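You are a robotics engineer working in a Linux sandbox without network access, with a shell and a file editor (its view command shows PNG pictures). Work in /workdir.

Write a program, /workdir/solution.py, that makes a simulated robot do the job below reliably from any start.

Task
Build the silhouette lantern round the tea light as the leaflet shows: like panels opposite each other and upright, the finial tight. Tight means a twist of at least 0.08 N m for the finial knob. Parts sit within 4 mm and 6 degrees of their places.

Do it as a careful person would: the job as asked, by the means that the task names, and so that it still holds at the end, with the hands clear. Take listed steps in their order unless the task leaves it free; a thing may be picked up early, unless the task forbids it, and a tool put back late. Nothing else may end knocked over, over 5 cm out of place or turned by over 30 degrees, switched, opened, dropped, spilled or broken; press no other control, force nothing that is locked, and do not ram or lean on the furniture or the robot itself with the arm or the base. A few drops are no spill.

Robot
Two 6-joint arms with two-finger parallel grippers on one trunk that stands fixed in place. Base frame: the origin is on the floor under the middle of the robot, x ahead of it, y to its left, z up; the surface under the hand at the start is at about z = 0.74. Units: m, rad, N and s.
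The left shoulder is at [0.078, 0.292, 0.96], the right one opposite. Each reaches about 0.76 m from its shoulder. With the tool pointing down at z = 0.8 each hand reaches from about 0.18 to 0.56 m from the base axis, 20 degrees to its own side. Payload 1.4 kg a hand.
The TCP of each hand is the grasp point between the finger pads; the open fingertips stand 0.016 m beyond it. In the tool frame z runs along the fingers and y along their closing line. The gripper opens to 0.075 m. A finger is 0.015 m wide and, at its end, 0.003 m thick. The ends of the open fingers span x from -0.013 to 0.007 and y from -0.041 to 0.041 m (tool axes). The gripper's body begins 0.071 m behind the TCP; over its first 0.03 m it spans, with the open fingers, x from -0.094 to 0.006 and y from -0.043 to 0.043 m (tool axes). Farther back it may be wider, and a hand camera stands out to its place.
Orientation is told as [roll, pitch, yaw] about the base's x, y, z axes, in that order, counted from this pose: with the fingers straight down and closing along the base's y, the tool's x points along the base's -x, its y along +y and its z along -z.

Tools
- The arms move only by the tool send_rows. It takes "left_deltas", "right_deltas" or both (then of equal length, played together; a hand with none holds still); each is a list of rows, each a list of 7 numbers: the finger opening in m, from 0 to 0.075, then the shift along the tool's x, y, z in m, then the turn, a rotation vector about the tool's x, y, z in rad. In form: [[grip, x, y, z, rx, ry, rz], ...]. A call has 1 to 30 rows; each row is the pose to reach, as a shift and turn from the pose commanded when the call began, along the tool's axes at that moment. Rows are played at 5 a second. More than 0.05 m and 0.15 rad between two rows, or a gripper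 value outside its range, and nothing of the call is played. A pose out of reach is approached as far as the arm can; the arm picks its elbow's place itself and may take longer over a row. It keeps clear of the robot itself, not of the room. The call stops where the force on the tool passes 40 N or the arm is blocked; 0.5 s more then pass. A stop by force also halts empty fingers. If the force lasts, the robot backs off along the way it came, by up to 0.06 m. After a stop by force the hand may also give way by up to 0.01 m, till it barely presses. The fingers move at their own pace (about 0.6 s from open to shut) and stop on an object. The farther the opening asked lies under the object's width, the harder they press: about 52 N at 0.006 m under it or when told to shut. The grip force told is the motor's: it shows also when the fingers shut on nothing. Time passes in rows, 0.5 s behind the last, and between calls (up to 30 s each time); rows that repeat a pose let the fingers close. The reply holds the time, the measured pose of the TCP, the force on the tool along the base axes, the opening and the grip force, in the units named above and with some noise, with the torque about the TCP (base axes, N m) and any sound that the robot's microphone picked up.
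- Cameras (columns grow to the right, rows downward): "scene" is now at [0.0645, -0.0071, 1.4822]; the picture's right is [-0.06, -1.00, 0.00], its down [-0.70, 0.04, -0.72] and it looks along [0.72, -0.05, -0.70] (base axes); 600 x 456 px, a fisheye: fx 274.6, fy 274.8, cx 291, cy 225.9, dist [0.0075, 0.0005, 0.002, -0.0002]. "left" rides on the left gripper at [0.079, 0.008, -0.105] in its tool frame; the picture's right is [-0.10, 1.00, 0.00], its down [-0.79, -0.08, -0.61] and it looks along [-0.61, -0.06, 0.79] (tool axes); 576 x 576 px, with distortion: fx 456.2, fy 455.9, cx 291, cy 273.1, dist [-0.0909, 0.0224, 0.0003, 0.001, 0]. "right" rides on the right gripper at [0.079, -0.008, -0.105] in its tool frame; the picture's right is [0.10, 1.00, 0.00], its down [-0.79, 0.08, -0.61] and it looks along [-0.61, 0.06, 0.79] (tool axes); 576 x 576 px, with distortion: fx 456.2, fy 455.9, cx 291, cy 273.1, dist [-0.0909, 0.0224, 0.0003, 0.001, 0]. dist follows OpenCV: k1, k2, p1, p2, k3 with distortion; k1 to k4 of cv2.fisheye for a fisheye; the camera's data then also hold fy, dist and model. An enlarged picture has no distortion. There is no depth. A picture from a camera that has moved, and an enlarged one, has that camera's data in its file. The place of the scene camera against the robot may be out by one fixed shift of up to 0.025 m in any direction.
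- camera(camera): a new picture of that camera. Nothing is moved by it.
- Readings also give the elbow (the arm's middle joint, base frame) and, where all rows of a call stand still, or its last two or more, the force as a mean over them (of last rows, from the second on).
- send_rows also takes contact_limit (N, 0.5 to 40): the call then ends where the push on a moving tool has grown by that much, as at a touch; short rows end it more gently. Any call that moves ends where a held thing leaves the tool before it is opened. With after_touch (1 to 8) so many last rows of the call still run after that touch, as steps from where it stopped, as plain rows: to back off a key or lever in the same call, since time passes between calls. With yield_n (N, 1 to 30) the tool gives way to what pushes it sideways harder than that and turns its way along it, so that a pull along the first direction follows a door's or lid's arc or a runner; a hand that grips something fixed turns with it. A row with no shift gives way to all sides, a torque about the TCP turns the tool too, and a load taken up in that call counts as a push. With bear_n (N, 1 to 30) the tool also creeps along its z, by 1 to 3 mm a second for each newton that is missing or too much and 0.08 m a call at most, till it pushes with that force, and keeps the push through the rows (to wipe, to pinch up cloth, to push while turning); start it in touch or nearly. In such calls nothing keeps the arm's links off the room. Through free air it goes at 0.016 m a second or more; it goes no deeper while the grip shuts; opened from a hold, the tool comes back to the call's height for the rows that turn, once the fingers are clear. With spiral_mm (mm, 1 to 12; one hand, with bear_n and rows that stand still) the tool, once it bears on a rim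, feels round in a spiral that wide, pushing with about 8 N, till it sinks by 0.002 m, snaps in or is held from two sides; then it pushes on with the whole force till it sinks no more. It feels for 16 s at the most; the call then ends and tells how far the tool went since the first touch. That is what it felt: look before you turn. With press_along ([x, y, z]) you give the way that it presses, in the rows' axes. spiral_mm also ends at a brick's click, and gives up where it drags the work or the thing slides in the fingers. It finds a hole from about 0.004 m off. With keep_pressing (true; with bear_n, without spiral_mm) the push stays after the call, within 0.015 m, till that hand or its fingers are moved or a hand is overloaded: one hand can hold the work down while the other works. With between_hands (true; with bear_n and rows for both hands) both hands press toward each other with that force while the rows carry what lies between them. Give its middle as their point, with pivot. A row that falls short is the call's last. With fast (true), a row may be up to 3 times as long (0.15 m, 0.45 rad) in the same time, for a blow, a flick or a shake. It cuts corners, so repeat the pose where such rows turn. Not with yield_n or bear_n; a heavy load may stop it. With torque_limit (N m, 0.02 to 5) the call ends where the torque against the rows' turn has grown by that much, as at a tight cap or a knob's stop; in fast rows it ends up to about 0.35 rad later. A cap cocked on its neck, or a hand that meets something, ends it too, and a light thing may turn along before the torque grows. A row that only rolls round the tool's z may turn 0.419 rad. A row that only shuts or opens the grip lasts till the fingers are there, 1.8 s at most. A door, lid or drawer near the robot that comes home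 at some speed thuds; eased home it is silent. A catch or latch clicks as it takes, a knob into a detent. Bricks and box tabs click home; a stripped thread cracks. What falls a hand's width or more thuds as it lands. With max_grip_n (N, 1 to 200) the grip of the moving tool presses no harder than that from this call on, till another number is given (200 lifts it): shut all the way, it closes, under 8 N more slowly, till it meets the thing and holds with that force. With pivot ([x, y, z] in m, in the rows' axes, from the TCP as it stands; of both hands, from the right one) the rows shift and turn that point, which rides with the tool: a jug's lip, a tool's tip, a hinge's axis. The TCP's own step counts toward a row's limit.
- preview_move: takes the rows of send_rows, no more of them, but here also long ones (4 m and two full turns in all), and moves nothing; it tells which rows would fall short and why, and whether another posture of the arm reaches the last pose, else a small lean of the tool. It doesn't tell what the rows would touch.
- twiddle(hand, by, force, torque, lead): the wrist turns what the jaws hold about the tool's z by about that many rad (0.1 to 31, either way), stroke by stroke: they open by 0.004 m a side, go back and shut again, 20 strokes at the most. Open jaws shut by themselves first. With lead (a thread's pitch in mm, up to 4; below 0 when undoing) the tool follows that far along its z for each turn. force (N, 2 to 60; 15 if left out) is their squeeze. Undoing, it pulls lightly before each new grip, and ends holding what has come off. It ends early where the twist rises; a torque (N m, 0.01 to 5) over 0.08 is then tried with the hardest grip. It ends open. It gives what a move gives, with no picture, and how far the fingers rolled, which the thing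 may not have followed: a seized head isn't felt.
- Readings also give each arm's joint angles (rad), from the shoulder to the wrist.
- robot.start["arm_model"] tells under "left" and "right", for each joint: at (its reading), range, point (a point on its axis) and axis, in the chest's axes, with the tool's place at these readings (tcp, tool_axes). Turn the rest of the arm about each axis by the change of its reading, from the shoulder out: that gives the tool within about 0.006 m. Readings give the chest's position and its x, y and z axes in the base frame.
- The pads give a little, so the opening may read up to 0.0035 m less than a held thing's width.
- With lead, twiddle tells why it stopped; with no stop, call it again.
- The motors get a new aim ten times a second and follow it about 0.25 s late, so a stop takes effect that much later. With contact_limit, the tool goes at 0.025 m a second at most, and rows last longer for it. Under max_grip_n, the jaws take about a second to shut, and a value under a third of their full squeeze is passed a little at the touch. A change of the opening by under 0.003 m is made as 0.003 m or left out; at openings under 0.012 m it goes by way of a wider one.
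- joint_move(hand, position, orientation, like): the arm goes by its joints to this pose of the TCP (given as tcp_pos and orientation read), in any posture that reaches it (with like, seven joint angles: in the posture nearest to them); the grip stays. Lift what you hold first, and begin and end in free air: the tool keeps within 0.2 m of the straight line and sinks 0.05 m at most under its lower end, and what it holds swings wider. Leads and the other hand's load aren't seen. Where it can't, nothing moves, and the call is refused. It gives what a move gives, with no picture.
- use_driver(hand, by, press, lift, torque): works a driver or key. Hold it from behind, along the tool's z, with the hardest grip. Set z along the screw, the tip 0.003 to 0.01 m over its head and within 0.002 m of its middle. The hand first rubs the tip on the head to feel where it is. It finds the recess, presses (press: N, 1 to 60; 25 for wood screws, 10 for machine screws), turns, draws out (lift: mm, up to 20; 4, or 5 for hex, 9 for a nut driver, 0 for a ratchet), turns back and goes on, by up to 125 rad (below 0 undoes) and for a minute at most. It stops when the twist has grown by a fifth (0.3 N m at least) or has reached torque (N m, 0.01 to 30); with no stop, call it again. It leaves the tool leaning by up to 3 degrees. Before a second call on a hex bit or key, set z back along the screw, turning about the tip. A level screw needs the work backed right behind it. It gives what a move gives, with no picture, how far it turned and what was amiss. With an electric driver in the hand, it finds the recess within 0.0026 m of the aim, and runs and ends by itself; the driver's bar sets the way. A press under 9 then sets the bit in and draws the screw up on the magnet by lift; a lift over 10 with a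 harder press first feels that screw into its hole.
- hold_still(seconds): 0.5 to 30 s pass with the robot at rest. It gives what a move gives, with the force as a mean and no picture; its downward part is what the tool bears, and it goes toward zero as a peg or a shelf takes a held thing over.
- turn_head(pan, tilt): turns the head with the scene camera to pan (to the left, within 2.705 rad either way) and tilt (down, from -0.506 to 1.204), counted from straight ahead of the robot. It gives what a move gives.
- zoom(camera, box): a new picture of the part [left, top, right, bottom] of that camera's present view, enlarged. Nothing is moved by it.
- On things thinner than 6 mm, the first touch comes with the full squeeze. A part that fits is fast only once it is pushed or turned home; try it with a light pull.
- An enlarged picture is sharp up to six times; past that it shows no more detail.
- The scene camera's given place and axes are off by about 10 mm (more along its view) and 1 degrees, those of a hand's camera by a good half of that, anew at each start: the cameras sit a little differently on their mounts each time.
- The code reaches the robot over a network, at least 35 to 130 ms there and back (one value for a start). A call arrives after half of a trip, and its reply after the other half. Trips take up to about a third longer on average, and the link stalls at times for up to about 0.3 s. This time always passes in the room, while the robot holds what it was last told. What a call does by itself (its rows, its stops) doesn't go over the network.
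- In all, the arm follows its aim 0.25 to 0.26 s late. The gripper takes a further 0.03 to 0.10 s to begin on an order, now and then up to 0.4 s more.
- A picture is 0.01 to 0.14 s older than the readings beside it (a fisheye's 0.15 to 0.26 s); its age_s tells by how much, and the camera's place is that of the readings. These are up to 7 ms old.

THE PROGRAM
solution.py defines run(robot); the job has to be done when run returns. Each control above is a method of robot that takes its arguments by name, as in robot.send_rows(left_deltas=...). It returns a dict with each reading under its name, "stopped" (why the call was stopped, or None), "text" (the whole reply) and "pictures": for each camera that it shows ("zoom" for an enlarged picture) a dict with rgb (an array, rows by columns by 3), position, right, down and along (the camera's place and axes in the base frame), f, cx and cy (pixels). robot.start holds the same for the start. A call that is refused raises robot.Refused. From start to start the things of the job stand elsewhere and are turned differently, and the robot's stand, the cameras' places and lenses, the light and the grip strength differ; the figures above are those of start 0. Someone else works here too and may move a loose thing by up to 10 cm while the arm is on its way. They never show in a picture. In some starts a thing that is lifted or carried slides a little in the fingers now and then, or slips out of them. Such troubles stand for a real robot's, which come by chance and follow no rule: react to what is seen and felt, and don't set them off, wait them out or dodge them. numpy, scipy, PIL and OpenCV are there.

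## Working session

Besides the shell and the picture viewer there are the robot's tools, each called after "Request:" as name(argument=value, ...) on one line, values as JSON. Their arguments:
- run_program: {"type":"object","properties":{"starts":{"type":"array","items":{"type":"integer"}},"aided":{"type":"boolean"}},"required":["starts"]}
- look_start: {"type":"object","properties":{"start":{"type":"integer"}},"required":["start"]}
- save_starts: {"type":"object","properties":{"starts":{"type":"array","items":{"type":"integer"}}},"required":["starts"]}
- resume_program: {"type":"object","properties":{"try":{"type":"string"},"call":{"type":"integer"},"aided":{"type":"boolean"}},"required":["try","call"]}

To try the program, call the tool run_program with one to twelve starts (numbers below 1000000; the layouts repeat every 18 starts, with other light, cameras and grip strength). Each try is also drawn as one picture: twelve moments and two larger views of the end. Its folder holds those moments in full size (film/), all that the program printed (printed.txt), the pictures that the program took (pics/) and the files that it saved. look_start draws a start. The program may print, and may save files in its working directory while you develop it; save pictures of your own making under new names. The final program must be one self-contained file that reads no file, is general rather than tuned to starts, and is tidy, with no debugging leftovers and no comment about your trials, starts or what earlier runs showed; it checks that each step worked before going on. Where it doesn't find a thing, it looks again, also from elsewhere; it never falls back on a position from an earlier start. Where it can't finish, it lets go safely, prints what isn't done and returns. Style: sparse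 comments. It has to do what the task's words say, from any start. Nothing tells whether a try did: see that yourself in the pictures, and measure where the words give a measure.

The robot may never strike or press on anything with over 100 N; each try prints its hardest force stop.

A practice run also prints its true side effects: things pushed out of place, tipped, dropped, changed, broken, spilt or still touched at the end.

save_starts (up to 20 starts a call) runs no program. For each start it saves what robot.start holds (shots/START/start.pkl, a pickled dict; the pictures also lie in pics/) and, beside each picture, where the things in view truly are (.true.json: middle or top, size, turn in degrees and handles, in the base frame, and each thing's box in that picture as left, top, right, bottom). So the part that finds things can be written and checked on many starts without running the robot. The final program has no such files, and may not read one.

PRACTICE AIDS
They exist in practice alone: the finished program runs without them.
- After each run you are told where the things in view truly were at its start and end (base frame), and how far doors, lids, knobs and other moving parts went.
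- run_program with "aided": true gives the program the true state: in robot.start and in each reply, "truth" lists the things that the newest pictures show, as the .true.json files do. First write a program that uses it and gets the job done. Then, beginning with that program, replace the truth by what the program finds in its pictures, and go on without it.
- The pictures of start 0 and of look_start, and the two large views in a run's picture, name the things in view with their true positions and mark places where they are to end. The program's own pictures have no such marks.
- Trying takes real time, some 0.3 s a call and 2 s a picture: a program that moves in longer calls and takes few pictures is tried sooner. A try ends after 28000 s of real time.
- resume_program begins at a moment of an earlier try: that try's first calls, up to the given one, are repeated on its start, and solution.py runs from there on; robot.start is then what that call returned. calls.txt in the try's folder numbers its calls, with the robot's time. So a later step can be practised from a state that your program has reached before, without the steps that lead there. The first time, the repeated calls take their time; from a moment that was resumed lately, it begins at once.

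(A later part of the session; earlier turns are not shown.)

```bash
cd /workdir && cat src/f_room.py src/g_parts.py
```

```text
# ---------------------------------------------------------------- keeping clear

def placed(shape, T):
    R = T[:3, :3]
    return [(apply(T, points), np.c_[planes[:, :3] @ R.T, planes[:, 3] - planes[:, :3] @ R.T @ T[:3, 3]])
            for points, planes in zip(shape.pieces, shape.planes)]


@lru_cache(None)
def beam(length):
    return Shape([box((-34, length + 34), (-36, 36), (-34, 34))])


def limbs(arm, q):
    """Upper arm, forearm and the two parts of the wrist."""
    _, axes, points = arm.links(q + arm.errors[:6])
    points, pieces = points + arm.errors[6:9], []
    wrist = points[4] + axes[4] * ((points[5] - points[4]) @ axes[4])
    for a, b in ((points[1], points[2]), (points[2], points[3]), (points[3], wrist), (wrist, points[4])):
        x = unit(b - a)
        pieces += placed(beam(round(np.linalg.norm(b - a) / MM)), pose(a, np.c_[x, axes[1], np.cross(x, axes[1])]))
    return pieces


def berth(arm, q, gripper):
    """The room left before the robot itself stops the gripper, short of its trunk and of the arm's shoulder."""
    P = apply(arm.forward(q), np.vstack(gripper.pieces))
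    trunk = np.hypot(*np.maximum(P - TRUNK.pieces[0].max(0), 0).T[::2])
    return min(trunk.min() - 0.045, np.hypot(*(P[:32] - arm.points[0]).T[:2]).min() - 0.09)


class Room:
    """What one arm has to keep clear of. The other arm counts as somewhat thicker than it is drawn here."""

    def __init__(self, arm, bodies, other=None):
        self.arm, self.known = arm, {}
        self.pieces = [p for b in bodies if arm.hand not in b.chain() for p in placed(b.shape, b.world())]
        self.swell = np.zeros(len(self.pieces))
        if other:
            self.add_arm(other, other.q)

    def add_arm(self, other, q):
        T = other.tool(q)
        pieces = placed(other.hand.shape, T) + limbs(other, q)
        pieces += placed(other.load.shape, T @ other.load.T) if other.load else []
        self.pieces, self.swell = self.pieces + pieces, np.r_[self.swell, np.full(len(pieces), 0.03)]

    @cached_property
    def bounds(self):
        return np.array([p.min(0) for p, _ in self.pieces]), np.array([p.max(0) for p, _ in self.pieces])

    def distance(self, pieces, enough=0.05):
        least, (low, high) = enough, self.bounds
        for points, planes in pieces:
            apart = np.maximum(low - points.max(0), points.min(0) - high).max(1)
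            for k in np.flatnonzero(apart - self.swell < least):
                corners, faces = self.pieces[k]
                least = min(least, max(apart[k], ((points @ faces[:, :3].T).min(0) + faces[:, 3]).max(),
                                       ((corners @ planes[:, :3].T).min(0) + planes[:, 3]).max()) - self.swell[k])
        return least

    def clearance(self, q, opening=None):
        """The least distance of the arm from the rest: as it is, or without a load at this opening."""
        arm, T = self.arm, self.arm.tool(q)
        shape = arm.hand.shape if opening is None else gripper_shape(round(opening / MM))
        pieces = placed(shape, T) + limbs(arm, q)
        if arm.load and opening is None:
            pieces += placed(arm.load.shape, T @ arm.load.T)
        return min(self.distance(pieces), berth(arm, q, shape))

    def trouble(self, T, opening):
        """How awkward a pose of the hand is; inf where it can't be taken."""
        key = (T.round(4) + 0.0).tobytes(), opening
            q = self.arm.joints(T, margin=0.04)
            clearance = -1 if q is None else self.clearance(q, opening)
            self.known[key] = np.inf if clearance < 1.5 * MM else (
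                3 * max(0, 1 - clearance / 0.012) ** 2 + 3 * max(0, 1 - self.arm.leeway(q) / 0.25) ** 2
                + 10 * max(0, 0.95 - q[2]) ** 2)

    def troubles(self, poses, opening):
        total = 0
        for T in poses:
            total += self.trouble(T, opening) if total < np.inf else 0
        return total

    def steps(self, a, b):
        n = int(np.abs((b - a) * [0.5, 0.5, 0.4, 0.3, 0.3, 0.15]).max() / 0.014) + 1
        return np.linspace(a, b, n + 1)[1:]

    def route(self, start, goal, margin=0.025):
        """Joint positions to pass on a clear way, or None."""
        arm = self.arm
        ends = [(arm.tool(q), self.clearance(q)) for q in (start, goal)]

        def clear(a, b):
            for q in self.steps(a, b)[::-1]:
                T = arm.tool(q)
                need = min(c - MM + 0.2 * np.linalg.norm(gap(T, E) * LEVER) for E, c in ends)
                if self.clearance(q) < min(need, margin):
                    return False
            return True

        if clear(start, goal):
            return [goal]
        rng, nodes = np.random.default_rng(1), [start, goal]
        for k in range(40):
            T = ends[k % 2][0] if k < 16 else arm.tool(start + rng.random() * (goal - start))
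            size = 0.3 + k / 30
            back = unit((arm.points[0] - T[:3, 3]) * [1, 1, 0])
            shift = EZ * rng.uniform(0.04, 0.16) + back * rng.uniform(0, 0.08) + rng.normal(size=3) * 0.03
            q = arm.joints(nudged(T, np.r_[shift, np.cross(EZ, back) * rng.uniform(0, 0.3)] * size))
            if q is not None and self.clearance(q) > margin:
                nodes.append(q)
        cost = np.array([[np.linalg.norm((a - b) * [1, 1, 1, 0.6, 0.6, 0.3]) + 0.15 for a in nodes] for b in nodes])
        tried = set()
        while True:
            total, before = dijkstra(cost, indices=0, return_predecessors=True)
            if np.isinf(total[1]):
                return None
            way = [1]
            while way[0]:
                way.insert(0, before[way[0]])
            for a, b in zip(way, way[1:]):
                if (a, b) not in tried and not clear(nodes[a], nodes[b]):
                    cost[a, b] = cost[b, a] = 0
                    break
                tried.add((a, b))
            else:
                return [nodes[k] for k in way[1:]]


# ---------------------------------------------------------------- parts, grips and the poses of each fitting

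LEANS = (0, 10, 20, 30, 40, 50, -10, -20)
QUARTERS = [turn(k * 90 * DEG * EZ) for k in range(4)]
POST_TILT, ROOF_SEAT, STUD_TOP = 14, 81 * MM, 55 * MM


def grips(heights, leans=LEANS, shifts=(0,), yaws=(0,)):
    """Costs and poses of the hand on an upright part, the lowest corner of the fingertips at one of these heights."""
    return [((lean / 35) ** 2 + 0.02 * abs(x) + 0.06 * (z - heights[0]),
             pose(R=turn(yaw * DEG * EZ)) @ pose(np.array([x, 0, z + 7 * abs(np.sin(lean * DEG))]) * MM,
                                                 upright(0, lean * DEG)) @ pose([0.001, 0, -0.016]))
            for z in heights for lean in leans for x in shifts for yaw in yaws]


class Rest:
    """A way to stand on the board: its pose there, the turn after which it looks the same, a step of that turn,
    and how far the pose is in doubt (mm, mrad)."""

    def __init__(self, T, period, step, spread, stand=None):
        self.T, self.period, self.step, self.spread = T, period * DEG, step * DEG, np.array(spread, float)
        self.stand = stand


RESTS = {
    BASE: [Rest(pose(BASE_HEIGHT * EZ), 90, 2.5, [5, 5, 0.1, 0.1, 0.1, 50])],
    POST: [Rest(pose(), 90, 15, [3, 3, 0.1, 5, 5, 200], Shape([box((-15, 15), (-15, 15), (0, 24))]))],
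    PANEL: [Rest(pose(R=turn(a * DEG * EX)), 180, 3, [3, 3, 0.1, 40, 0.1, 60], HOLDER) for a in (5, -5)],
    ROOF: [Rest(pose(), 90, 3, [5, 5, 0.1, 0.1, 0.1, 50])],
    LIGHT: [Rest(pose(), 0, 1, [5, 5, 0.1, 0.1, 0.1, 0.1]),
            Rest(pose(-2 * MM * EZ, turn(25 * DEG * EY)), 360, 15, [5, 5, 0.1, 50, 50, 0.1])],
    FINIAL: [Rest(pose(), 0, 1, [5, 5, 0.1, 0.1, 0.1, 0.1])],
}


# The play of the posts in their sockets and of the roof on them, and the finial's way down the stud.
SWAYS = {POST: grid([0], [0], [0], span(0.036, 0.004), span(0.036, 0.004), [0]),
         ROOF: grid(span(0.006, 0.001), span(0.006, 0.001), [0], [0], [0], span(0.105, 0.015)),
         FINIAL: grid([0], [0], np.linspace(-7.2, -1, 32) * MM, [0], [0], [0])}
# Ways to slide between the fingers: a little, or far.
SLIPS = [grid(span(0.009, 0.0015), [0], span(0.024, 0.0015), [0], span(0.15, 0.025), [0]),
         grid(span(0.02, 0.002), [0], span(0.03, 0.002), [0], span(0.51, 0.03), [0])]
STRAYS = grid(span(0.021, 0.001), span(0.021, 0.001), [0], [0], [0], [0])


class Kind:
    """count: in the kit; turns: how many turns about z leave it the same; width: between the fingers; rise: the lift that frees it;
    force: of the grip; slack and play: how far its pose is in doubt where it stands and in the hand."""

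    def __init__(self, shape, count, turns, holds, width, rise, force, slack, play):
        self.count = count
        self.shape, self.holds, self.width, self.rise, self.force = shape, holds, width * MM, rise * MM, force
        self.turns = [pose(R=turn(2 * np.pi * k / turns * EZ)) for k in range(turns)]
        self.slack, self.play = np.array(slack, float), np.array(play, float)
        self.wide, self.free = self.width + 18 * MM, self.width + 11 * MM


KINDS = {
    "tea light": Kind(LIGHT, 1, 24, grips([8]), 38, 45, 15, [4, 4, 0.7, 5, 5, 0.1], [3, 2, 3, 20, 40, 0.1]),
    "post": Kind(POST, 4, 4, grips([62, 70, 78]), 12, 40, 55, [4, 4, 0.5, 8, 8, 2], [3, 0.7, 3, 8, 30, 0.2]),
    "panel": Kind(PANEL, 4, 2, grips([55, 64], (0, 10, 20, 25, 30, 35, 40, 45), range(-14, 15, 7)), 2.4, 34, 45, [3, 3, 0.3, 20, 2, 10],
                  [3, 0.7, 3, 6, 30, 6]),
    "roof": Kind(ROOF, 1, 4, grips([33], yaws=range(0, 90, 15)), 28, 45, 45, [4, 4, 1, 5, 5, 30], [3, 3, 3, 30, 30, 30]),
    "finial": Kind(FINIAL, 1, 24, grips([10]), 26, 45, 20, [4, 4, 0.7, 5, 5, 0.1], [3, 2, 3, 15, 40, 0.1]),
}


class Part(Frame):
    def __init__(self, name, T):
        super().__init__(T, shape=KINDS[name].shape)
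        self.name, self.figure, self.fitted, self.seat, self.origin = name, None, False, None, T

    @property
    def kind(self):
        return KINDS[self.name]

    def headroom(self, T):
        """The lift that takes the fingertips of a hand at this pose clear over the part."""
        tips = apply(T, box((-10, 6), (0,), (16,)))
        return max(corners_of(self)[:, 2].max() + 0.011 - tips[:, 2].min(), self.kind.rise)


def post_pose(socket, way, slack, height, tilt=POST_TILT):
    """A post leaning towards a corner of its socket, with its low corner slack short of it at a height (mm)."""
    corner = 5.7 * MM * way
    lean = turn(np.cross(EZ, unit(way)) * tilt * DEG)
    return socket @ pose(corner + (height * EZ - slack * way) * MM, lean) @ pose(-corner)


def panel_pose(slot, x, y, z, roll=0, swing=0):
    """A panel with its first corner at x, y, z (mm) of the slot, the other corner raised and swung aside."""
    R = turn(swing * DEG * EZ) @ turn(-roll * DEG * EY)
    return slot @ pose(np.array([x, y, z]) * MM, R) @ pose(32.5 * MM * EX)


def light_uses(base):
    return [([base @ R, nudged(base @ R, 0.04 * EZ)], base @ R) for R in KINDS["tea light"].turns]


def post_uses(base, corner):
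    sockets = [base @ pose(corner, R) for R in QUARTERS]
    return [([post_pose(socket, way, 3.5, 18), nudged(socket, 0.02 * EZ), nudged(socket, -0.02 * EZ)], (socket, way))
            for socket in sockets for way in np.sign(CORNERS)]


def panel_uses(base, side):
    slots = [base @ pose(side * SOCKET, R) for R in QUARTERS if abs(R[:, 0] @ side) < 0.5]
    return [([slot, panel_pose(slot, -26.5, 0, 100, 12), panel_pose(slot, -32.5, 0, 80)], slot) for slot in slots]


def roof_uses(base):
    seats = [base @ pose(ROOF_SEAT * EZ, R) for R in QUARTERS]
    return [([T, nudged(T, 0.03 * EZ)], T) for T in seats]


def finial_uses(top):
    poses = [top @ R for R in KINDS["finial"].turns]
    return [([nudged(T, 0.02 * EZ), T @ pose(R=turn(-0.7 * EZ)), T @ pose(R=turn(0.7 * EZ))], T) for T in poses]
```

```bash
cd /workdir && cat src/h_bench.py
```

```text
# ---------------------------------------------------------------- looking and moving

def note(*words):
    pass


class Bench:
    def __init__(self, robot):
        self.robot = robot
        self.arms = [Arm(robot, "left"), Arm(robot, "right")]
        self.things, self.trunk = [], Frame(np.eye(4), shape=TRUNK)
        self.base = self.head = self.area = self.rack = None
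        self.picks = []

    def other(self, arm):
        return self.arms[arm is self.arms[0]]

    def bodies(self):
        return self.things + [arm.hand for arm in self.arms] + [self.trunk]

    def room(self, arm):
        return Room(arm, self.bodies(), self.other(arm))

    def beside(self, arm):
        """The room that the other arm leaves, now and in the poses that it is about to take."""
        other = self.other(arm)
        room = Room(arm, [], other)
        for q in other.errand:
            room.add_arm(other, q)
        return room

    def set_errand(self, arm, poses):
        self.other(arm).errand, arm.errand = [], [q for q in map(arm.joints, poses) if q is not None]

    def travel(self, arm, q):
        if q is None:
            raise Failed("a pose is out of reach")
        if np.abs(q - arm.q).max() < 0.01:
            return
        room = self.room(arm)
        way = room.route(arm.q, q) or room.route(arm.q, q, 0.012)
        if way is None:
            raise Failed("no clear way for the %s arm" % arm.name)
        path = np.vstack([room.steps(a, b) for a, b in zip([arm.q] + way, way)])
        keep = sorted({0, *range(1, len(path), 2), *range(max(len(path) - 3, 0), len(path))})
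        if np.abs(q - arm.q).max() > 0.4:
            arm.patch = np.eye(4)
        if not arm.follow(list(path[keep])):
            raise Failed("the %s arm was stopped on its way" % arm.name)

    def park(self, arm):
        self.travel(arm, arm.home)

    def go(self, arm, T):
        """Takes the hand to a pose, after the other arm has made way if it has to."""
        q = arm.joints(T)
        if q is not None and (self.beside(arm).clearance(q) < 0.015 or self.room(arm).route(arm.q, q) is None):
            with suppress(Failed):
                self.park(self.other(arm))
        self.travel(arm, q)

    def measure(self, views, free, reach, fixed=()):
        """Fits the frames in free, each within its spread, to the edges of those and the fixed bodies."""
        for frame, spread in free.items():
            frame.spread = np.asarray(spread, float) * MM
        shown = [b for b in [*free, *fixed] if b.shape and len(b.shape.edges)]
        fit(views, self.bodies(), reach, [(v, b) for v in views for b in shown])
        for frame in free:
            frame.spread = None
        return min(b.support for b in shown)

    def anchor(self, arm, reach=0.012, spread=(10, 10, 10, 30, 30, 30)):
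        """Finds the hand's true pose from the base in its picture."""
        view = arm.view(corners_of(self.base), reach + 0.004)
        if self.measure([view], {arm.hand: spread}, reach, [self.base]) < 0.5:
            arm.note(arm.reply)
            return False
        arm.learn(self.base.support > 0.8 and self.base.shares[view][1] > 90)
        return True

    def gauge(self, arm):
        """Measures the first joint's backlash: how far the hand stays behind on turning to and fro."""
        lags = []
        for way in (1, -1):
            arm.follow([arm.q + way * k * np.eye(6)[0] for k in (0.02, 0.035, 0.04)])
            expected = arm.modelled(arm.q, arm.errors)
            view = arm.view(corners_of(self.base), 0.012)
            if self.measure([view], {arm.hand: [3, 3, 3, 10, 10, 10]}, 0.008, [self.base]) > 0.7:
                seen = apply(expected @ inv(arm.hand.T), self.base.T[:3, 3]) - arm.points[0]
                lags.append(np.arctan2(seen[1], seen[0]) * arm.axes[0, 2])
        arm.lash = np.clip((lags[0] - lags[1]) / 2, 0, 0.012) if len(lags) == 2 else 0.003
        arm.sightings, arm.bearing = [], np.inf
        arm.note(arm.reply)
        self.anchor(arm)

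    def lookouts(self, arm, point, distances, clear=0.035, count=400):
        """Clear joint positions from which the hand's camera has a point in view."""
        room, rng, found = self.room(arm), np.random.default_rng(0), []
        bearing = np.arctan2(*(point - arm.points[0])[1::-1])
        for _ in range(count):
            yaw, lean, roll, up, aside = rng.uniform([-70, -10, -15, 18, -14], [70, 60, 15, 32, 14]) * DEG
            R = upright(bearing + yaw, lean) @ turn(roll * EX)
            sight = unit(np.array([-np.tan(up), np.tan(aside), 1]))
            q = arm.joints(pose(point - R @ (arm.eye.T[:3, 3] + rng.uniform(*distances) * sight), R), margin=0.08)
            if q is not None and room.clearance(q) > clear:
                found.append(q)
        return found

    def unseen(self, arm, q, points):
        """The share of these points that the hand's camera would miss from there."""
        hand = Frame(arm.tool(q), shape=arm.hand.shape)
        eye = hand.T @ arm.eye.T
        P = apply(inv(eye), points)
        missed = np.abs(P[:, :2]).max(1) > 0.56 * P[:, 2]
        for body in self.bodies():
            missed |= ray_hits(eye[:3, 3], points, hand if body is arm.hand else body, 0) < 0.97
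        return missed.mean()

    def marks(self):
        return apply(self.base.T, np.r_[CORNERS, 1.5 * np.array(CORNERS)] + 2 * MM * EZ)

    def tune(self, arm):
        """Learns how the arm's readings are off, from looks at the base in widely different postures."""
        point, visited = self.base.T[:3, 3], [arm.q]
        for _ in range(10):
            first = not arm.sightings
            found = [q for q in self.lookouts(arm, point, (0.22, 0.42), 0.049 if len(arm.sightings) < 2 else 0.035)
                     if unit(apply(arm.tool(q), arm.eye.T[:3, 3]) - point)[2] > 0.48
                     and min(np.abs(q - v).max() for v in visited) > 0.1 and self.unseen(arm, q, self.marks()) < 0.2]
            if len(arm.sightings) >= 6 or not found:
                break
            if first:
                visited.append(max(found, key=lambda q: arm.tool(q)[2, 3] + 0.3 * min(arm.leeway(q), 0.3)))
            else:
                visited.append(max(found, key=lambda q: min(np.linalg.norm(q - v) for v in visited[1:])))
            try:
                self.travel(arm, visited[-1])
            except Failed:
                continue
            if self.anchor(arm, *((0.06, (25, 25, 25, 80, 80, 80)) if first else (0.02,))) and first:
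                self.gauge(arm)
        self.park(arm)
        if len(arm.sightings) < 3:
            raise Failed("the %s hand's camera doesn't find the base" % arm.name)

    def watch(self, worker, points, tried=()):
        """Brings the other hand's camera to where it sees these points across the worker's own view."""
        arm, middle = self.other(worker), points.mean(0)
        room = self.beside(arm)
        own = unit((middle - worker.eye.world()[:3, 3]) * [1, 1, 0])
        if arm.grip < OPEN:
            arm.set_grip(OPEN)

        def fault(q):
            way = middle - apply(arm.tool(q), arm.eye.T[:3, 3])
            return (self.unseen(arm, q, points) + 0.7 * self.unseen(arm, q, self.marks()) + 0.5 * np.linalg.norm(way)
                    + 0.5 * (unit(way * [1, 1, 0]) @ own) ** 2 + 0.3 * abs(unit(way)[2] + 0.5)
                    + 300 * max(0, 0.05 - room.distance(placed(arm.hand.shape, arm.tool(q)) + limbs(arm, q))) ** 2
                    + sum(np.abs(q - t).max() < 0.4 for t in tried))

        found = self.lookouts(arm, (middle + self.base.T[:3, 3]) / 2, (0.26, 0.46), count=600)
        for cost, q in sorted((fault(q), tuple(q)) for q in found)[:6]:
            if fault(arm.q) < cost + 0.12:
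                return
            try:
                self.travel(arm, np.array(q))
            except Failed:
                continue
            self.anchor(arm)
            note("watch", len(found), cost, self.base.support)
            return
        raise Failed("no place to watch from")

    def locate(self, arm, view, body, reach):
        """Finds the hand's pose from a body in its picture, if enough of that shows."""
        before = arm.hand.T
        for wider, support, hits in ((1, 0.5, 20), (4, 0.65, 70)):
            spread = wider * np.array([3, 3, 3, 8, 8, 8])
            if self.measure([view], {arm.hand: spread}, wider * reach, [body]) > support and body.shares[view][0] > hits:
                return True
            arm.hand.T = before
        return False

    def look(self, points, free=None, held=None):
        """Pictures of both hands: finds the hands from the base, then the free bodies and the held part."""
        free = {**{arm.hand: [1, 1, 1, 3, 3, 3] for arm in self.arms}, **(free or {})}
        shots = {arm.view(np.r_[corners_of(self.base)[1::2], points], 0.008): arm for arm in self.arms}
        views, sure = list(shots), [view for view, arm in shots.items() if self.locate(arm, view, self.base, 0.005)]
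        if not sure:
            raise Failed("the base isn't where it was")
        for body in [b for b in free if b.shape in SWAYS and b.seat is not None]:
            body.T = body.seat
            body.T = inv(body.parent.world()) @ seek(sure, body, self.bodies(), body.world() @ SWAYS[body.shape])[0]
            if body.shape is ROOF:
                self.measure(sure, {body: free[body]}, 0.002)
                sure += [view for view, arm in shots.items() if view not in sure and self.locate(arm, view, body, 0.008)]
        if held:
            free[held] = held.kind.play / 2
        self.measure(views, free, 0.0025, [self.base])
        if held:
            self.follow_slip(views, free, held)
        for arm in self.arms:
            arm.learn(False)

    def follow_slip(self, views, free, held):
        """Takes the held part to have slid, or its hand to be elsewhere, where that suits the pictures better."""
        hand, bodies = held.parent, self.bodies()
        pairs = [(v, b) for v in views for b in (held, self.base) if b.shares.get(v, (0, 0))[1] > 15]
        watcher, = [v for v in views if v.eye.parent is not hand]
        hits, count = held.shares.get(watcher, (0, 0))

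        def state():
            score = np.mean([seek([v], b, bodies, b.world()[None])[1] for v, b in pairs]) if pairs else 0
            return score, [(b, b.T, b.support) for b in free]

        def restore(frames):
            for body, T, support in frames:
                body.T, body.support = T, support

        def slid(slips):
            hold = pose(inv(held.T)[:3, 3] * [1, 0, 1])
            found, score = seek(views, held, bodies, held.world() @ hold @ slips @ inv(hold))
            if np.abs(gap(held.world(), found)[:3]).max() < 2 * MM or score < seek(views, held, bodies, held.world()[None])[1] - 0.02:
                return False
            held.T = inv(hand.T) @ found
            self.measure(views, free, 0.002, [self.base])
            return True

        def strayed(shifts):
            axes = pose(R=watcher.eye.world()[:3, :3])
            hand.T = seek([watcher], held, bodies, axes @ shifts @ inv(axes) @ held.world())[0] @ inv(held.T)
            self.measure(views, {**free, hand: [3, 3, 3, 6, 6, 6]}, 0.003, [self.base])
            return True

        score, first = state()
        best = score + 0.015, first
        for guess, ways, wanted in ((slid, SLIPS[0], True), (strayed, STRAYS, hits < 0.6 * count), (slid, SLIPS[1], held.support < 0.6)):
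            restore(first)
            if wanted and guess(ways):
                note("slid?", guess.__name__, score, state()[0], gap(first[list(free).index(hand)][1], hand.T)[:3] * 1000, twist_of(inv(first[list(free).index(held)][1]) @ held.T) * 1000)
                best = max(best, state(), key=lambda s: s[0])
        restore(best[1])

    def open_room(self, arm, part):
        return Room(arm, [b for b in self.things if b is not part and b.shape not in (BOARD, BASE, HOLES)] + [self.trunk])

    def best_use(self, room, part, grip, uses):
        costs = [(room.troubles([P @ grip for P in use[0]], part.kind.free), use) for use in uses]
        return min(costs, key=lambda t: t[0])

    def plan(self, part, uses):
        """The least awkward arm, turn of the part, grip and use; a use has poses that the part is to take."""
        best, kind = (np.inf, None), part.kind
        for arm in self.arms:
            room = self.open_room(arm, part)
            for first, grip in sorted(kind.holds, key=lambda g: g[0]):
                if first >= best[0]:
                    break
                take = put = np.inf, None
                for R in kind.turns:
                    T = part.T @ R @ grip
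                    reach = np.linalg.norm(T[:3, 3] - arm.points[1])
                    if reach < 0.62 and abs(T[2, 1]) < 0.2:
                        poses = [nudged(T, h * part.headroom(T) * EZ) for h in (0, 0.5, 1)]
                        tried = sum(a is arm and np.linalg.norm(gap(P, T) * LEVER) < 0.03 for a, P in self.picks)
                        take = min(take, (3 * reach + tried + room.troubles(poses, kind.wide), R), key=lambda t: t[0])
                if first + take[0] < best[0]:
                    put = self.best_use(room, part, grip, uses)
                if first + take[0] + put[0] < best[0]:
                    best = first + take[0] + put[0], (arm, take[1], grip, put[1])
        if best[1] is None:
            raise Failed("no way to take and place the " + part.name)
        return best[1]
```

```bash
cd /workdir && cat src/h_survey.py src/j_run.py
```

```text
# ---------------------------------------------------------------- finding the kit with the scene camera

def panorama(robot, f=1250.0):
    """One sharp pinhole picture of the work area, put together from enlarged parts."""
    lens = robot.camera(camera="scene")["pictures"]["scene"]
    eye = told_pose(lens)
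    P = apply(inv(eye), box((150, 720), (-540, 540), (750,)))
    low, high = (P[:, :2] / P[:, 2:]).min(0), (P[:, :2] / P[:, 2:]).max(0)
    rgb = np.zeros((*((high - low) * f).astype(int)[::-1], 3), np.uint8)
    for rows in np.array_split(np.arange(rgb.shape[0]), 2):
        for columns in np.array_split(np.arange(rgb.shape[1]), 4):
            xy = np.stack(np.meshgrid(columns, rows), -1) / f + low
            rim = xy[::len(rows) // 2 - 1, ::len(columns) // 2 - 1].reshape(-1, 2)
            corners = framing(lens, eye, apply(eye, np.c_[rim, np.ones(len(rim))]), 0.008)
            tile = robot.zoom(camera="scene", box=corners)["pictures"]["zoom"]
            at = [xy[..., 1] * tile["f"] + tile["cy"], xy[..., 0] * tile["f"] + tile["cx"]]
            for k in range(3):
                rgb[rows[:, None], columns, k] = ndi.map_coordinates(tile["rgb"][..., k], at, order=1, mode="nearest")
    return dict(tile, rgb=rgb, f=f, cx=-low[0] * f, cy=-low[1] * f)


@lru_cache(1)
def colour_masks(view):
    r, g, b = np.moveaxis(view.soft ** 2, -1, 0)
    red, blue = r / g, b / g
    green = (red < 0.86) & (g > 24)
    level = np.median(g[green]) if green.any() else 60
    plain, warm = (np.abs(red - 1.03) < 0.16) & (blue > 0.75), (red > 0.8) & (blue < 0.4)
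    black = np.maximum(r, g) < 0.4 * level
    return {"green": green, "grey": plain & (g > 0.5 * level), "white": plain & (g > 1.3 * level), "black": black,
            "lit": ~black, "warm": warm, "copper": red > 1.6, "brass": warm & (np.abs(red - 1.32) < 0.3)}


def rim_of(mask):
    """Pixels on the outline of the mask's largest patch."""
    labels, count = ndi.label(ndi.binary_opening(mask, iterations=2))
    if count == 0:
        return np.zeros((0, 2))
    patch = ndi.binary_fill_holes(labels == 1 + np.bincount(labels.ravel())[1:].argmax())
    return np.argwhere(patch & ~ndi.binary_erosion(patch))[:, ::-1].astype(float)


def ground(view, uv, height):
    origin, rays = view.eye.world()[:3, 3], view.rays(uv)
    return origin + rays * (height - origin[2]) / rays[..., 2:]


def find_board(view):
    """The board's pose. The view's camera is set right so that the board lies level."""
    rim, told = rim_of(colour_masks(view)["green"])[::8], view.eye.T
    if len(rim) < 100:
        return None
    rim = rim[(np.c_[rim, np.ones(len(rim))] @ ConvexHull(rim).equations.T).max(1) > -6]
    middle = np.mean(np.percentile(ground(view, rim, BOARD_TOP), [2, 98], axis=0), 0)

    def board(x):
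        return pose(middle + [x[6], x[7], 0], turn(x[8] * EZ))

    def misses(x):
        view.eye.T = nudged(told, x[:6])
        beyond = (np.abs(apply(inv(board(x)), ground(view, rim, BOARD_TOP))[:, :2]) - BOARD_HALF).max(1)
        return np.r_[beyond / MM, x[:6] / 0.015, x[8] / 0.01]

    x = np.zeros(9)
    for scale in (3, 1):
        x = least_squares(misses, x, loss="cauchy", f_scale=scale, x_scale=0.01).x
    return board(x) if (np.abs(misses(x)) < 2).mean() > 0.7 else None


def find_leaflet(view, board):
    """The leaflet stands behind the board: a slab that leans back from its white front edge."""
    white = colour_masks(view)["white"].copy()
    uv = np.argwhere(white)
    P = apply(inv(board), ground(view, uv[:, ::-1], TABLE_TOP))
    white[tuple(uv[(P[:, 0] < BOARD_HALF[0]) | (np.abs(P[:, 1]) > BOARD_HALF[1] + 0.05)].T)] = False
    rim = ground(view, rim_of(ndi.binary_closing(white, iterations=3)), TABLE_TOP)
    if len(rim) < 300:
        return Frame(board @ pose([0.19, 0, 0], turn(15 * DEG * EY)), shape=LEAFLET)
    hull = rim[ConvexHull(rim[:, :2]).vertices]
    a, b = max(zip(hull, np.roll(hull, -1, 0)), key=lambda edge: edge[0][1] - edge[1][1])
    R = turn(np.arctan2(b[0] - a[0], a[1] - b[1]) * EZ)
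    along = (rim - a) @ R[:, 1]
    return Frame(pose(a + R[:, 1] * (along.min() + along.max()) / 2, R @ turn(15 * DEG * EY)), shape=LEAFLET)


def covered(view, bodies):
    mask = Image.new("1", tuple(view.size))
    for body in bodies:
        for piece in body.shape.pieces:
            P = apply(body.world(), piece)
            uv = view.pixels(P[apply(inv(view.eye.world()), P)[:, 2] > 0.02])
            if len(uv) > 2:
                ImageDraw.Draw(mask).polygon([tuple(p) for p in uv[ConvexHull(uv, qhull_options="QJ").vertices]], 1)
    return np.array(mask)


def colour_share(view, masks, look, points):
    uv = view.pixels(points)
    at = np.clip(uv.astype(int), 0, view.size - 1)
    return np.minimum((masks[look[0]][at[..., 1], at[..., 0]] * view.holds(uv, 0)).mean(-1) / look[2], 1)


def likely_poses(view, masks, looks, rest, area, count=10):
    """Where on and round the board the colours suit a thing that rests in this way."""
    board, leaflet = area
    xs, ys = (span(half + 0.11, 0.004) for half in BOARD_HALF)
    spots = apply(board, np.stack(np.meshgrid(xs, ys, [0], indexing="ij"), -1)[:, :, 0])
    behind = apply(inv(leaflet), spots)
    yaws, shares, found = np.arange(0, max(rest.period, 1e-6), 3 * rest.step), [], []
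    for yaw in yaws:
        share = (behind[..., 0] < -0.01) | (np.abs(behind[..., 1]) > 0.24)
        for look in looks:
            share = share * colour_share(view, masks, look, spots[:, :, None] + apply(rest.T, look[1]) @ turn(yaw * EZ).T)
        shares.append(ndi.gaussian_filter(share, 0.7))
    shares = np.array(shares)
    while len(found) < count and shares.max() > 0.35:
        k, i, j = np.unravel_index(shares.argmax(), shares.shape)
        found.append(pose(spots[i, j], turn(yaws[k] * EZ)))
        shares[max(k - 1, 0):k + 2, np.linalg.norm(spots - spots[i, j], axis=-1) < 0.014] = 0
    return found


def likeness(view, body, bodies):
    """How well a body that has just been fitted shows in colours and edges, from 0 to 1."""
    look = LOOKS[body.shape][0]
    points = apply(body.world(), look[1])
    shown = np.all([ray_hits(view.eye.world()[:3, 3], points, b, 2 * MM) > 1 for b in bodies if body not in b.chain()], 0)
    share = colour_share(view, colour_masks(view), look, points[shown]) if shown.mean() > 0.25 else 0
    hits, seen = body.shares.get(view, (0, 0))
    return share ** 0.5 * (seek([view], body, bodies, body.world()[None], 1.2)[1] * seen + hits) / (2 * seen + 24)


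def search(view, body, area, known):
    """Moves the body to where it shows best among the known bodies; says whether that is well enough."""
    explained, best = covered(view, [b for b in known if body not in b.chain()]), (0.43, body.T, False)
    masks = {name: np.where(explained, 0.2 + 0.1 * mask, mask) for name, mask in colour_masks(view).items()}
    shifts = grid(span(0.009, 0.0015), span(0.009, 0.0015), [0], [0], [0], [0])
    for rest in RESTS[body.shape]:
        bodies = known + [body] + [Frame(np.eye(4), parent=body, shape=stand) for stand in [rest.stand] if stand]
        for spot in likely_poses(view, masks, LOOKS[body.shape], rest, area):
            trials = []
            for yaw in span(min(4 * rest.step, rest.period / 2), rest.step):
                body.T = spot @ pose(R=turn(yaw * EZ)) @ rest.T
                trials.append(seek([view], body, bodies, shifts @ body.T, 1.2))
            body.T, body.spread = max(trials, key=lambda t: t[1])[0], rest.spread * MM
            fit([view], bodies, 0.002, [(view, body)])
            body.spread = None
            best = max(best, (likeness(view, body, bodies), body.T, True), key=lambda t: t[0])
    body.quality, body.T, found = best
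    return found


def figure_of(view, panel):
    """A butterfly's wings cover what is bare paper beside a fir."""
    paper, metal, wings = (np.median(view.colours(view.pixels(apply(panel.world(), box(xs, (0,), zs))))[:, 2])
                           for xs, zs in (((-15, 15), (70, 74)), ((-3, 3), (40, 44)), ((-20, -17, 17, 20), (53, 56))))
    panel.ratio = (wings - metal) / (paper - metal)
    return "fir" if 2 * wings > paper + metal else "butterfly"


class Finder(Bench):
    def parts(self, name):
        return [b for b in self.things if isinstance(b, Part) and b.name == name]

    def overview(self):
        for arm in self.arms:
            self.travel(arm, arm.wide)
        return View(panorama(self.robot), self.head)

    def known(self):
        return [b for b in self.bodies() if b.shape not in (BOARD, LEAFLET)]

    def find_more(self, view, name):
        while len(self.parts(name)) < KINDS[name].count:
            part = Part(name, np.eye(4))
            if not search(view, part, self.area, self.known()):
                break
            part.figure = figure_of(view, part) if name == "panel" else None
            note("found", name, part.figure, part.quality, getattr(part, "ratio", 0.0), gap(self.base.T, part.T) * 1000)
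            self.things.append(part)

    def first_survey(self):
        """Sets up the world from the scene camera: the board, the leaflet, the base and the parts in their stands."""
        for arm in self.arms:
            arm.jump(arm.wide)
        self.base = Frame(np.eye(4), shape=BASE)
        for pan, tilt in ((0, 1.1), (0, 1.0), (0.25, 1.1), (-0.25, 1.1)):
            self.robot.turn_head(pan=pan, tilt=tilt)
            view = View(panorama(self.robot))
            board = find_board(view)
            if board is not None:
                leaflet = find_leaflet(view, board)
                self.head, self.area = view.eye, (board, leaflet.T)
                if search(view, self.base, self.area, self.known()):
                    break
        else:
            raise Failed("the base isn't to be seen")
        self.base.T = squared(self.base.T, np.eye(4), 4)
        self.things = [self.base, Frame(np.eye(4), parent=self.base, shape=HOLES), Frame(board, shape=BOARD), leaflet]
        note("base", self.base.quality, twist_of(self.base.T) * 1000, "leaflet", gap(self.base.T, leaflet.T) * 1000)
        for name in ("roof", "post", "panel"):
            self.find_more(view, name)
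        self.things += [Frame(pose(p.T[:3, 3], level_axes(p.T)), shape=HOLDER) for p in self.parts("panel")]
        feet = np.array([post.T[:3, 3] for post in self.parts("post")])
        if len(feet) > 1:
            along = np.linalg.svd(feet - feet.mean(0))[2][0]
            self.rack = pose(feet.mean(0), turn(np.arctan2(-along[0], along[1]) * EZ))
            self.things.append(Frame(self.rack, shape=RACK))
        self.find_parts(view)

    def find_parts(self, view):
        for name in ("roof", "post", "panel", "tea light", "finial"):
            self.find_more(view, name)
        for post in self.parts("post"):
            if post.parent is None and self.rack is not None and abs(apply(inv(self.rack), post.T[:3, 3])[0]) < 0.006:
                post.T = pose(post.T[:3, 3], self.rack[:3, :3])

    def survey(self):
        """Finds the base and all the loose parts anew."""
        view, before = self.overview(), self.base.T
        self.things = [b for b in self.things if not isinstance(b, Part) or b.parent]
        search(view, self.base, self.area, [b for b in self.known() if b is not self.base])
        self.base.T = squared(self.base.T, before, 4)
        note("base moved", self.base.quality, gap(before, self.base.T) * 1000)
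        if np.abs(gap(before, self.base.T) * [1, 1, 0, 0, 0, 0.05]).max() < 2 * MM:
            self.base.T = before
        self.find_parts(view)

    def loose(self, name, figure=None):
        """Parts of a kind that are yet to be fitted. Where none is known, the cameras look for one."""
        def found():
            return [p for p in self.parts(name) if not p.fitted and p.figure == figure]

        if not found():
            self.survey()
        for x, y in ((0.1, 0.25), (0.1, -0.25), (0.1, 0), (-0.1, 0.2), (-0.1, -0.2)):
            if found():
                break
            arm, point = self.arms[y < 0], apply(self.area[0], [x, y, 0])
            patch = point + box((-80, 0, 80), (-80, 0, 80), (20,))
            for q in sorted(self.lookouts(arm, point, (0.25, 0.4)), key=lambda q: self.unseen(arm, q, patch))[:1]:
                self.travel(arm, q)
                self.find_more(arm.view(patch, 0.05), name)
        if not found():
            raise Failed("the %s isn't to be seen" % name)
        return found()


# ---------------------------------------------------------------- the job

class Job(Fitter):
    def __init__(self, robot):
        super().__init__(robot)
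        self.steps = [("tea light", None, "fit_light", ())]
        self.steps += [("post", None, "fit_post", (corner,)) for corner in CORNERS]
        self.steps += [("panel", "fir", "fit_panel", (side,)) for side in (EX, -EX)]
        self.steps += [("panel", "butterfly", "fit_panel", (side,)) for side in (EY, -EY)]
        self.steps += [("roof", None, "fit_roof", ()), ("finial", None, "fit_finial", ())]

    def prepare(self):
        self.first_survey()
        for arm in self.arms:
            self.park(arm)
            if not arm.calibrate():
                self.travel(arm, arm.wide)
                if not arm.calibrate():
                    raise Failed("the %s hand's camera doesn't show its fingers" % arm.name)
        for arm in self.arms:
            self.tune(arm)
            note("tuned", len(arm.sightings), arm.lash, arm.errors * 1000)
        self.trunk.T = pose(np.mean([arm.errors[6:9] for arm in self.arms], 0))

    def attempt(self, name, figure, method, place):
        def order(part):
            x, y, _ = part.world()[:3, 3] - self.base.T[:3, 3]
            return part.parent is None, -y if name == "post" else -x

        getattr(self, method)(min(self.loose(name, figure), key=order), *place)

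    def get_clear(self, arm):
        if arm.grip == 0 and not arm.load:
            arm.set_grip(min(arm.width + 0.015, OPEN))
        for _ in range(6):
            if self.room(arm).clearance(arm.q) < 0.012:
                arm.rise(0.02)

    def recover(self):
        for arm in self.arms:
            self.get_clear(arm)
        self.survey()

    def build(self):
        failures = 0
        while self.steps:
            try:
                if failures:
                    self.recover()
                self.attempt(*self.steps[0])
            except (Failed, self.robot.Refused) as trouble:
                note("TROUBLE", str(trouble))
                failures += 1
                if failures == 6:
                    raise
            else:
                failures, self.steps, self.picks = 0, self.steps[1:], []

    def put_back(self, arm):
        part = arm.load
        self.get_clear(arm)
        self.go(arm, nudged(part.origin, part.kind.rise * EZ) @ inv(part.T))
        arm.push(part.origin, 10, ANY, -EZ, ANY)
        self.release(arm)

    def leave(self):
        """Puts back what the hands hold and takes them away from the work."""
        for arm in self.arms:
            for action in (self.put_back,) * bool(arm.load) + (self.get_clear, self.park):
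                try:
                    action(arm)
                except (Failed, self.robot.Refused) as trouble:
                    print("The %s arm: %s." % (arm.name, trouble))


def run(robot):
    job = Job(robot)
    try:
        job.prepare()
        job.build()
    except (Failed, robot.Refused) as trouble:
        print("Stopped: %s. Not fitted: %s." % (trouble, ", ".join(" ".join(filter(None, s[1::-1])) for s in job.steps)))
    job.leave()
```

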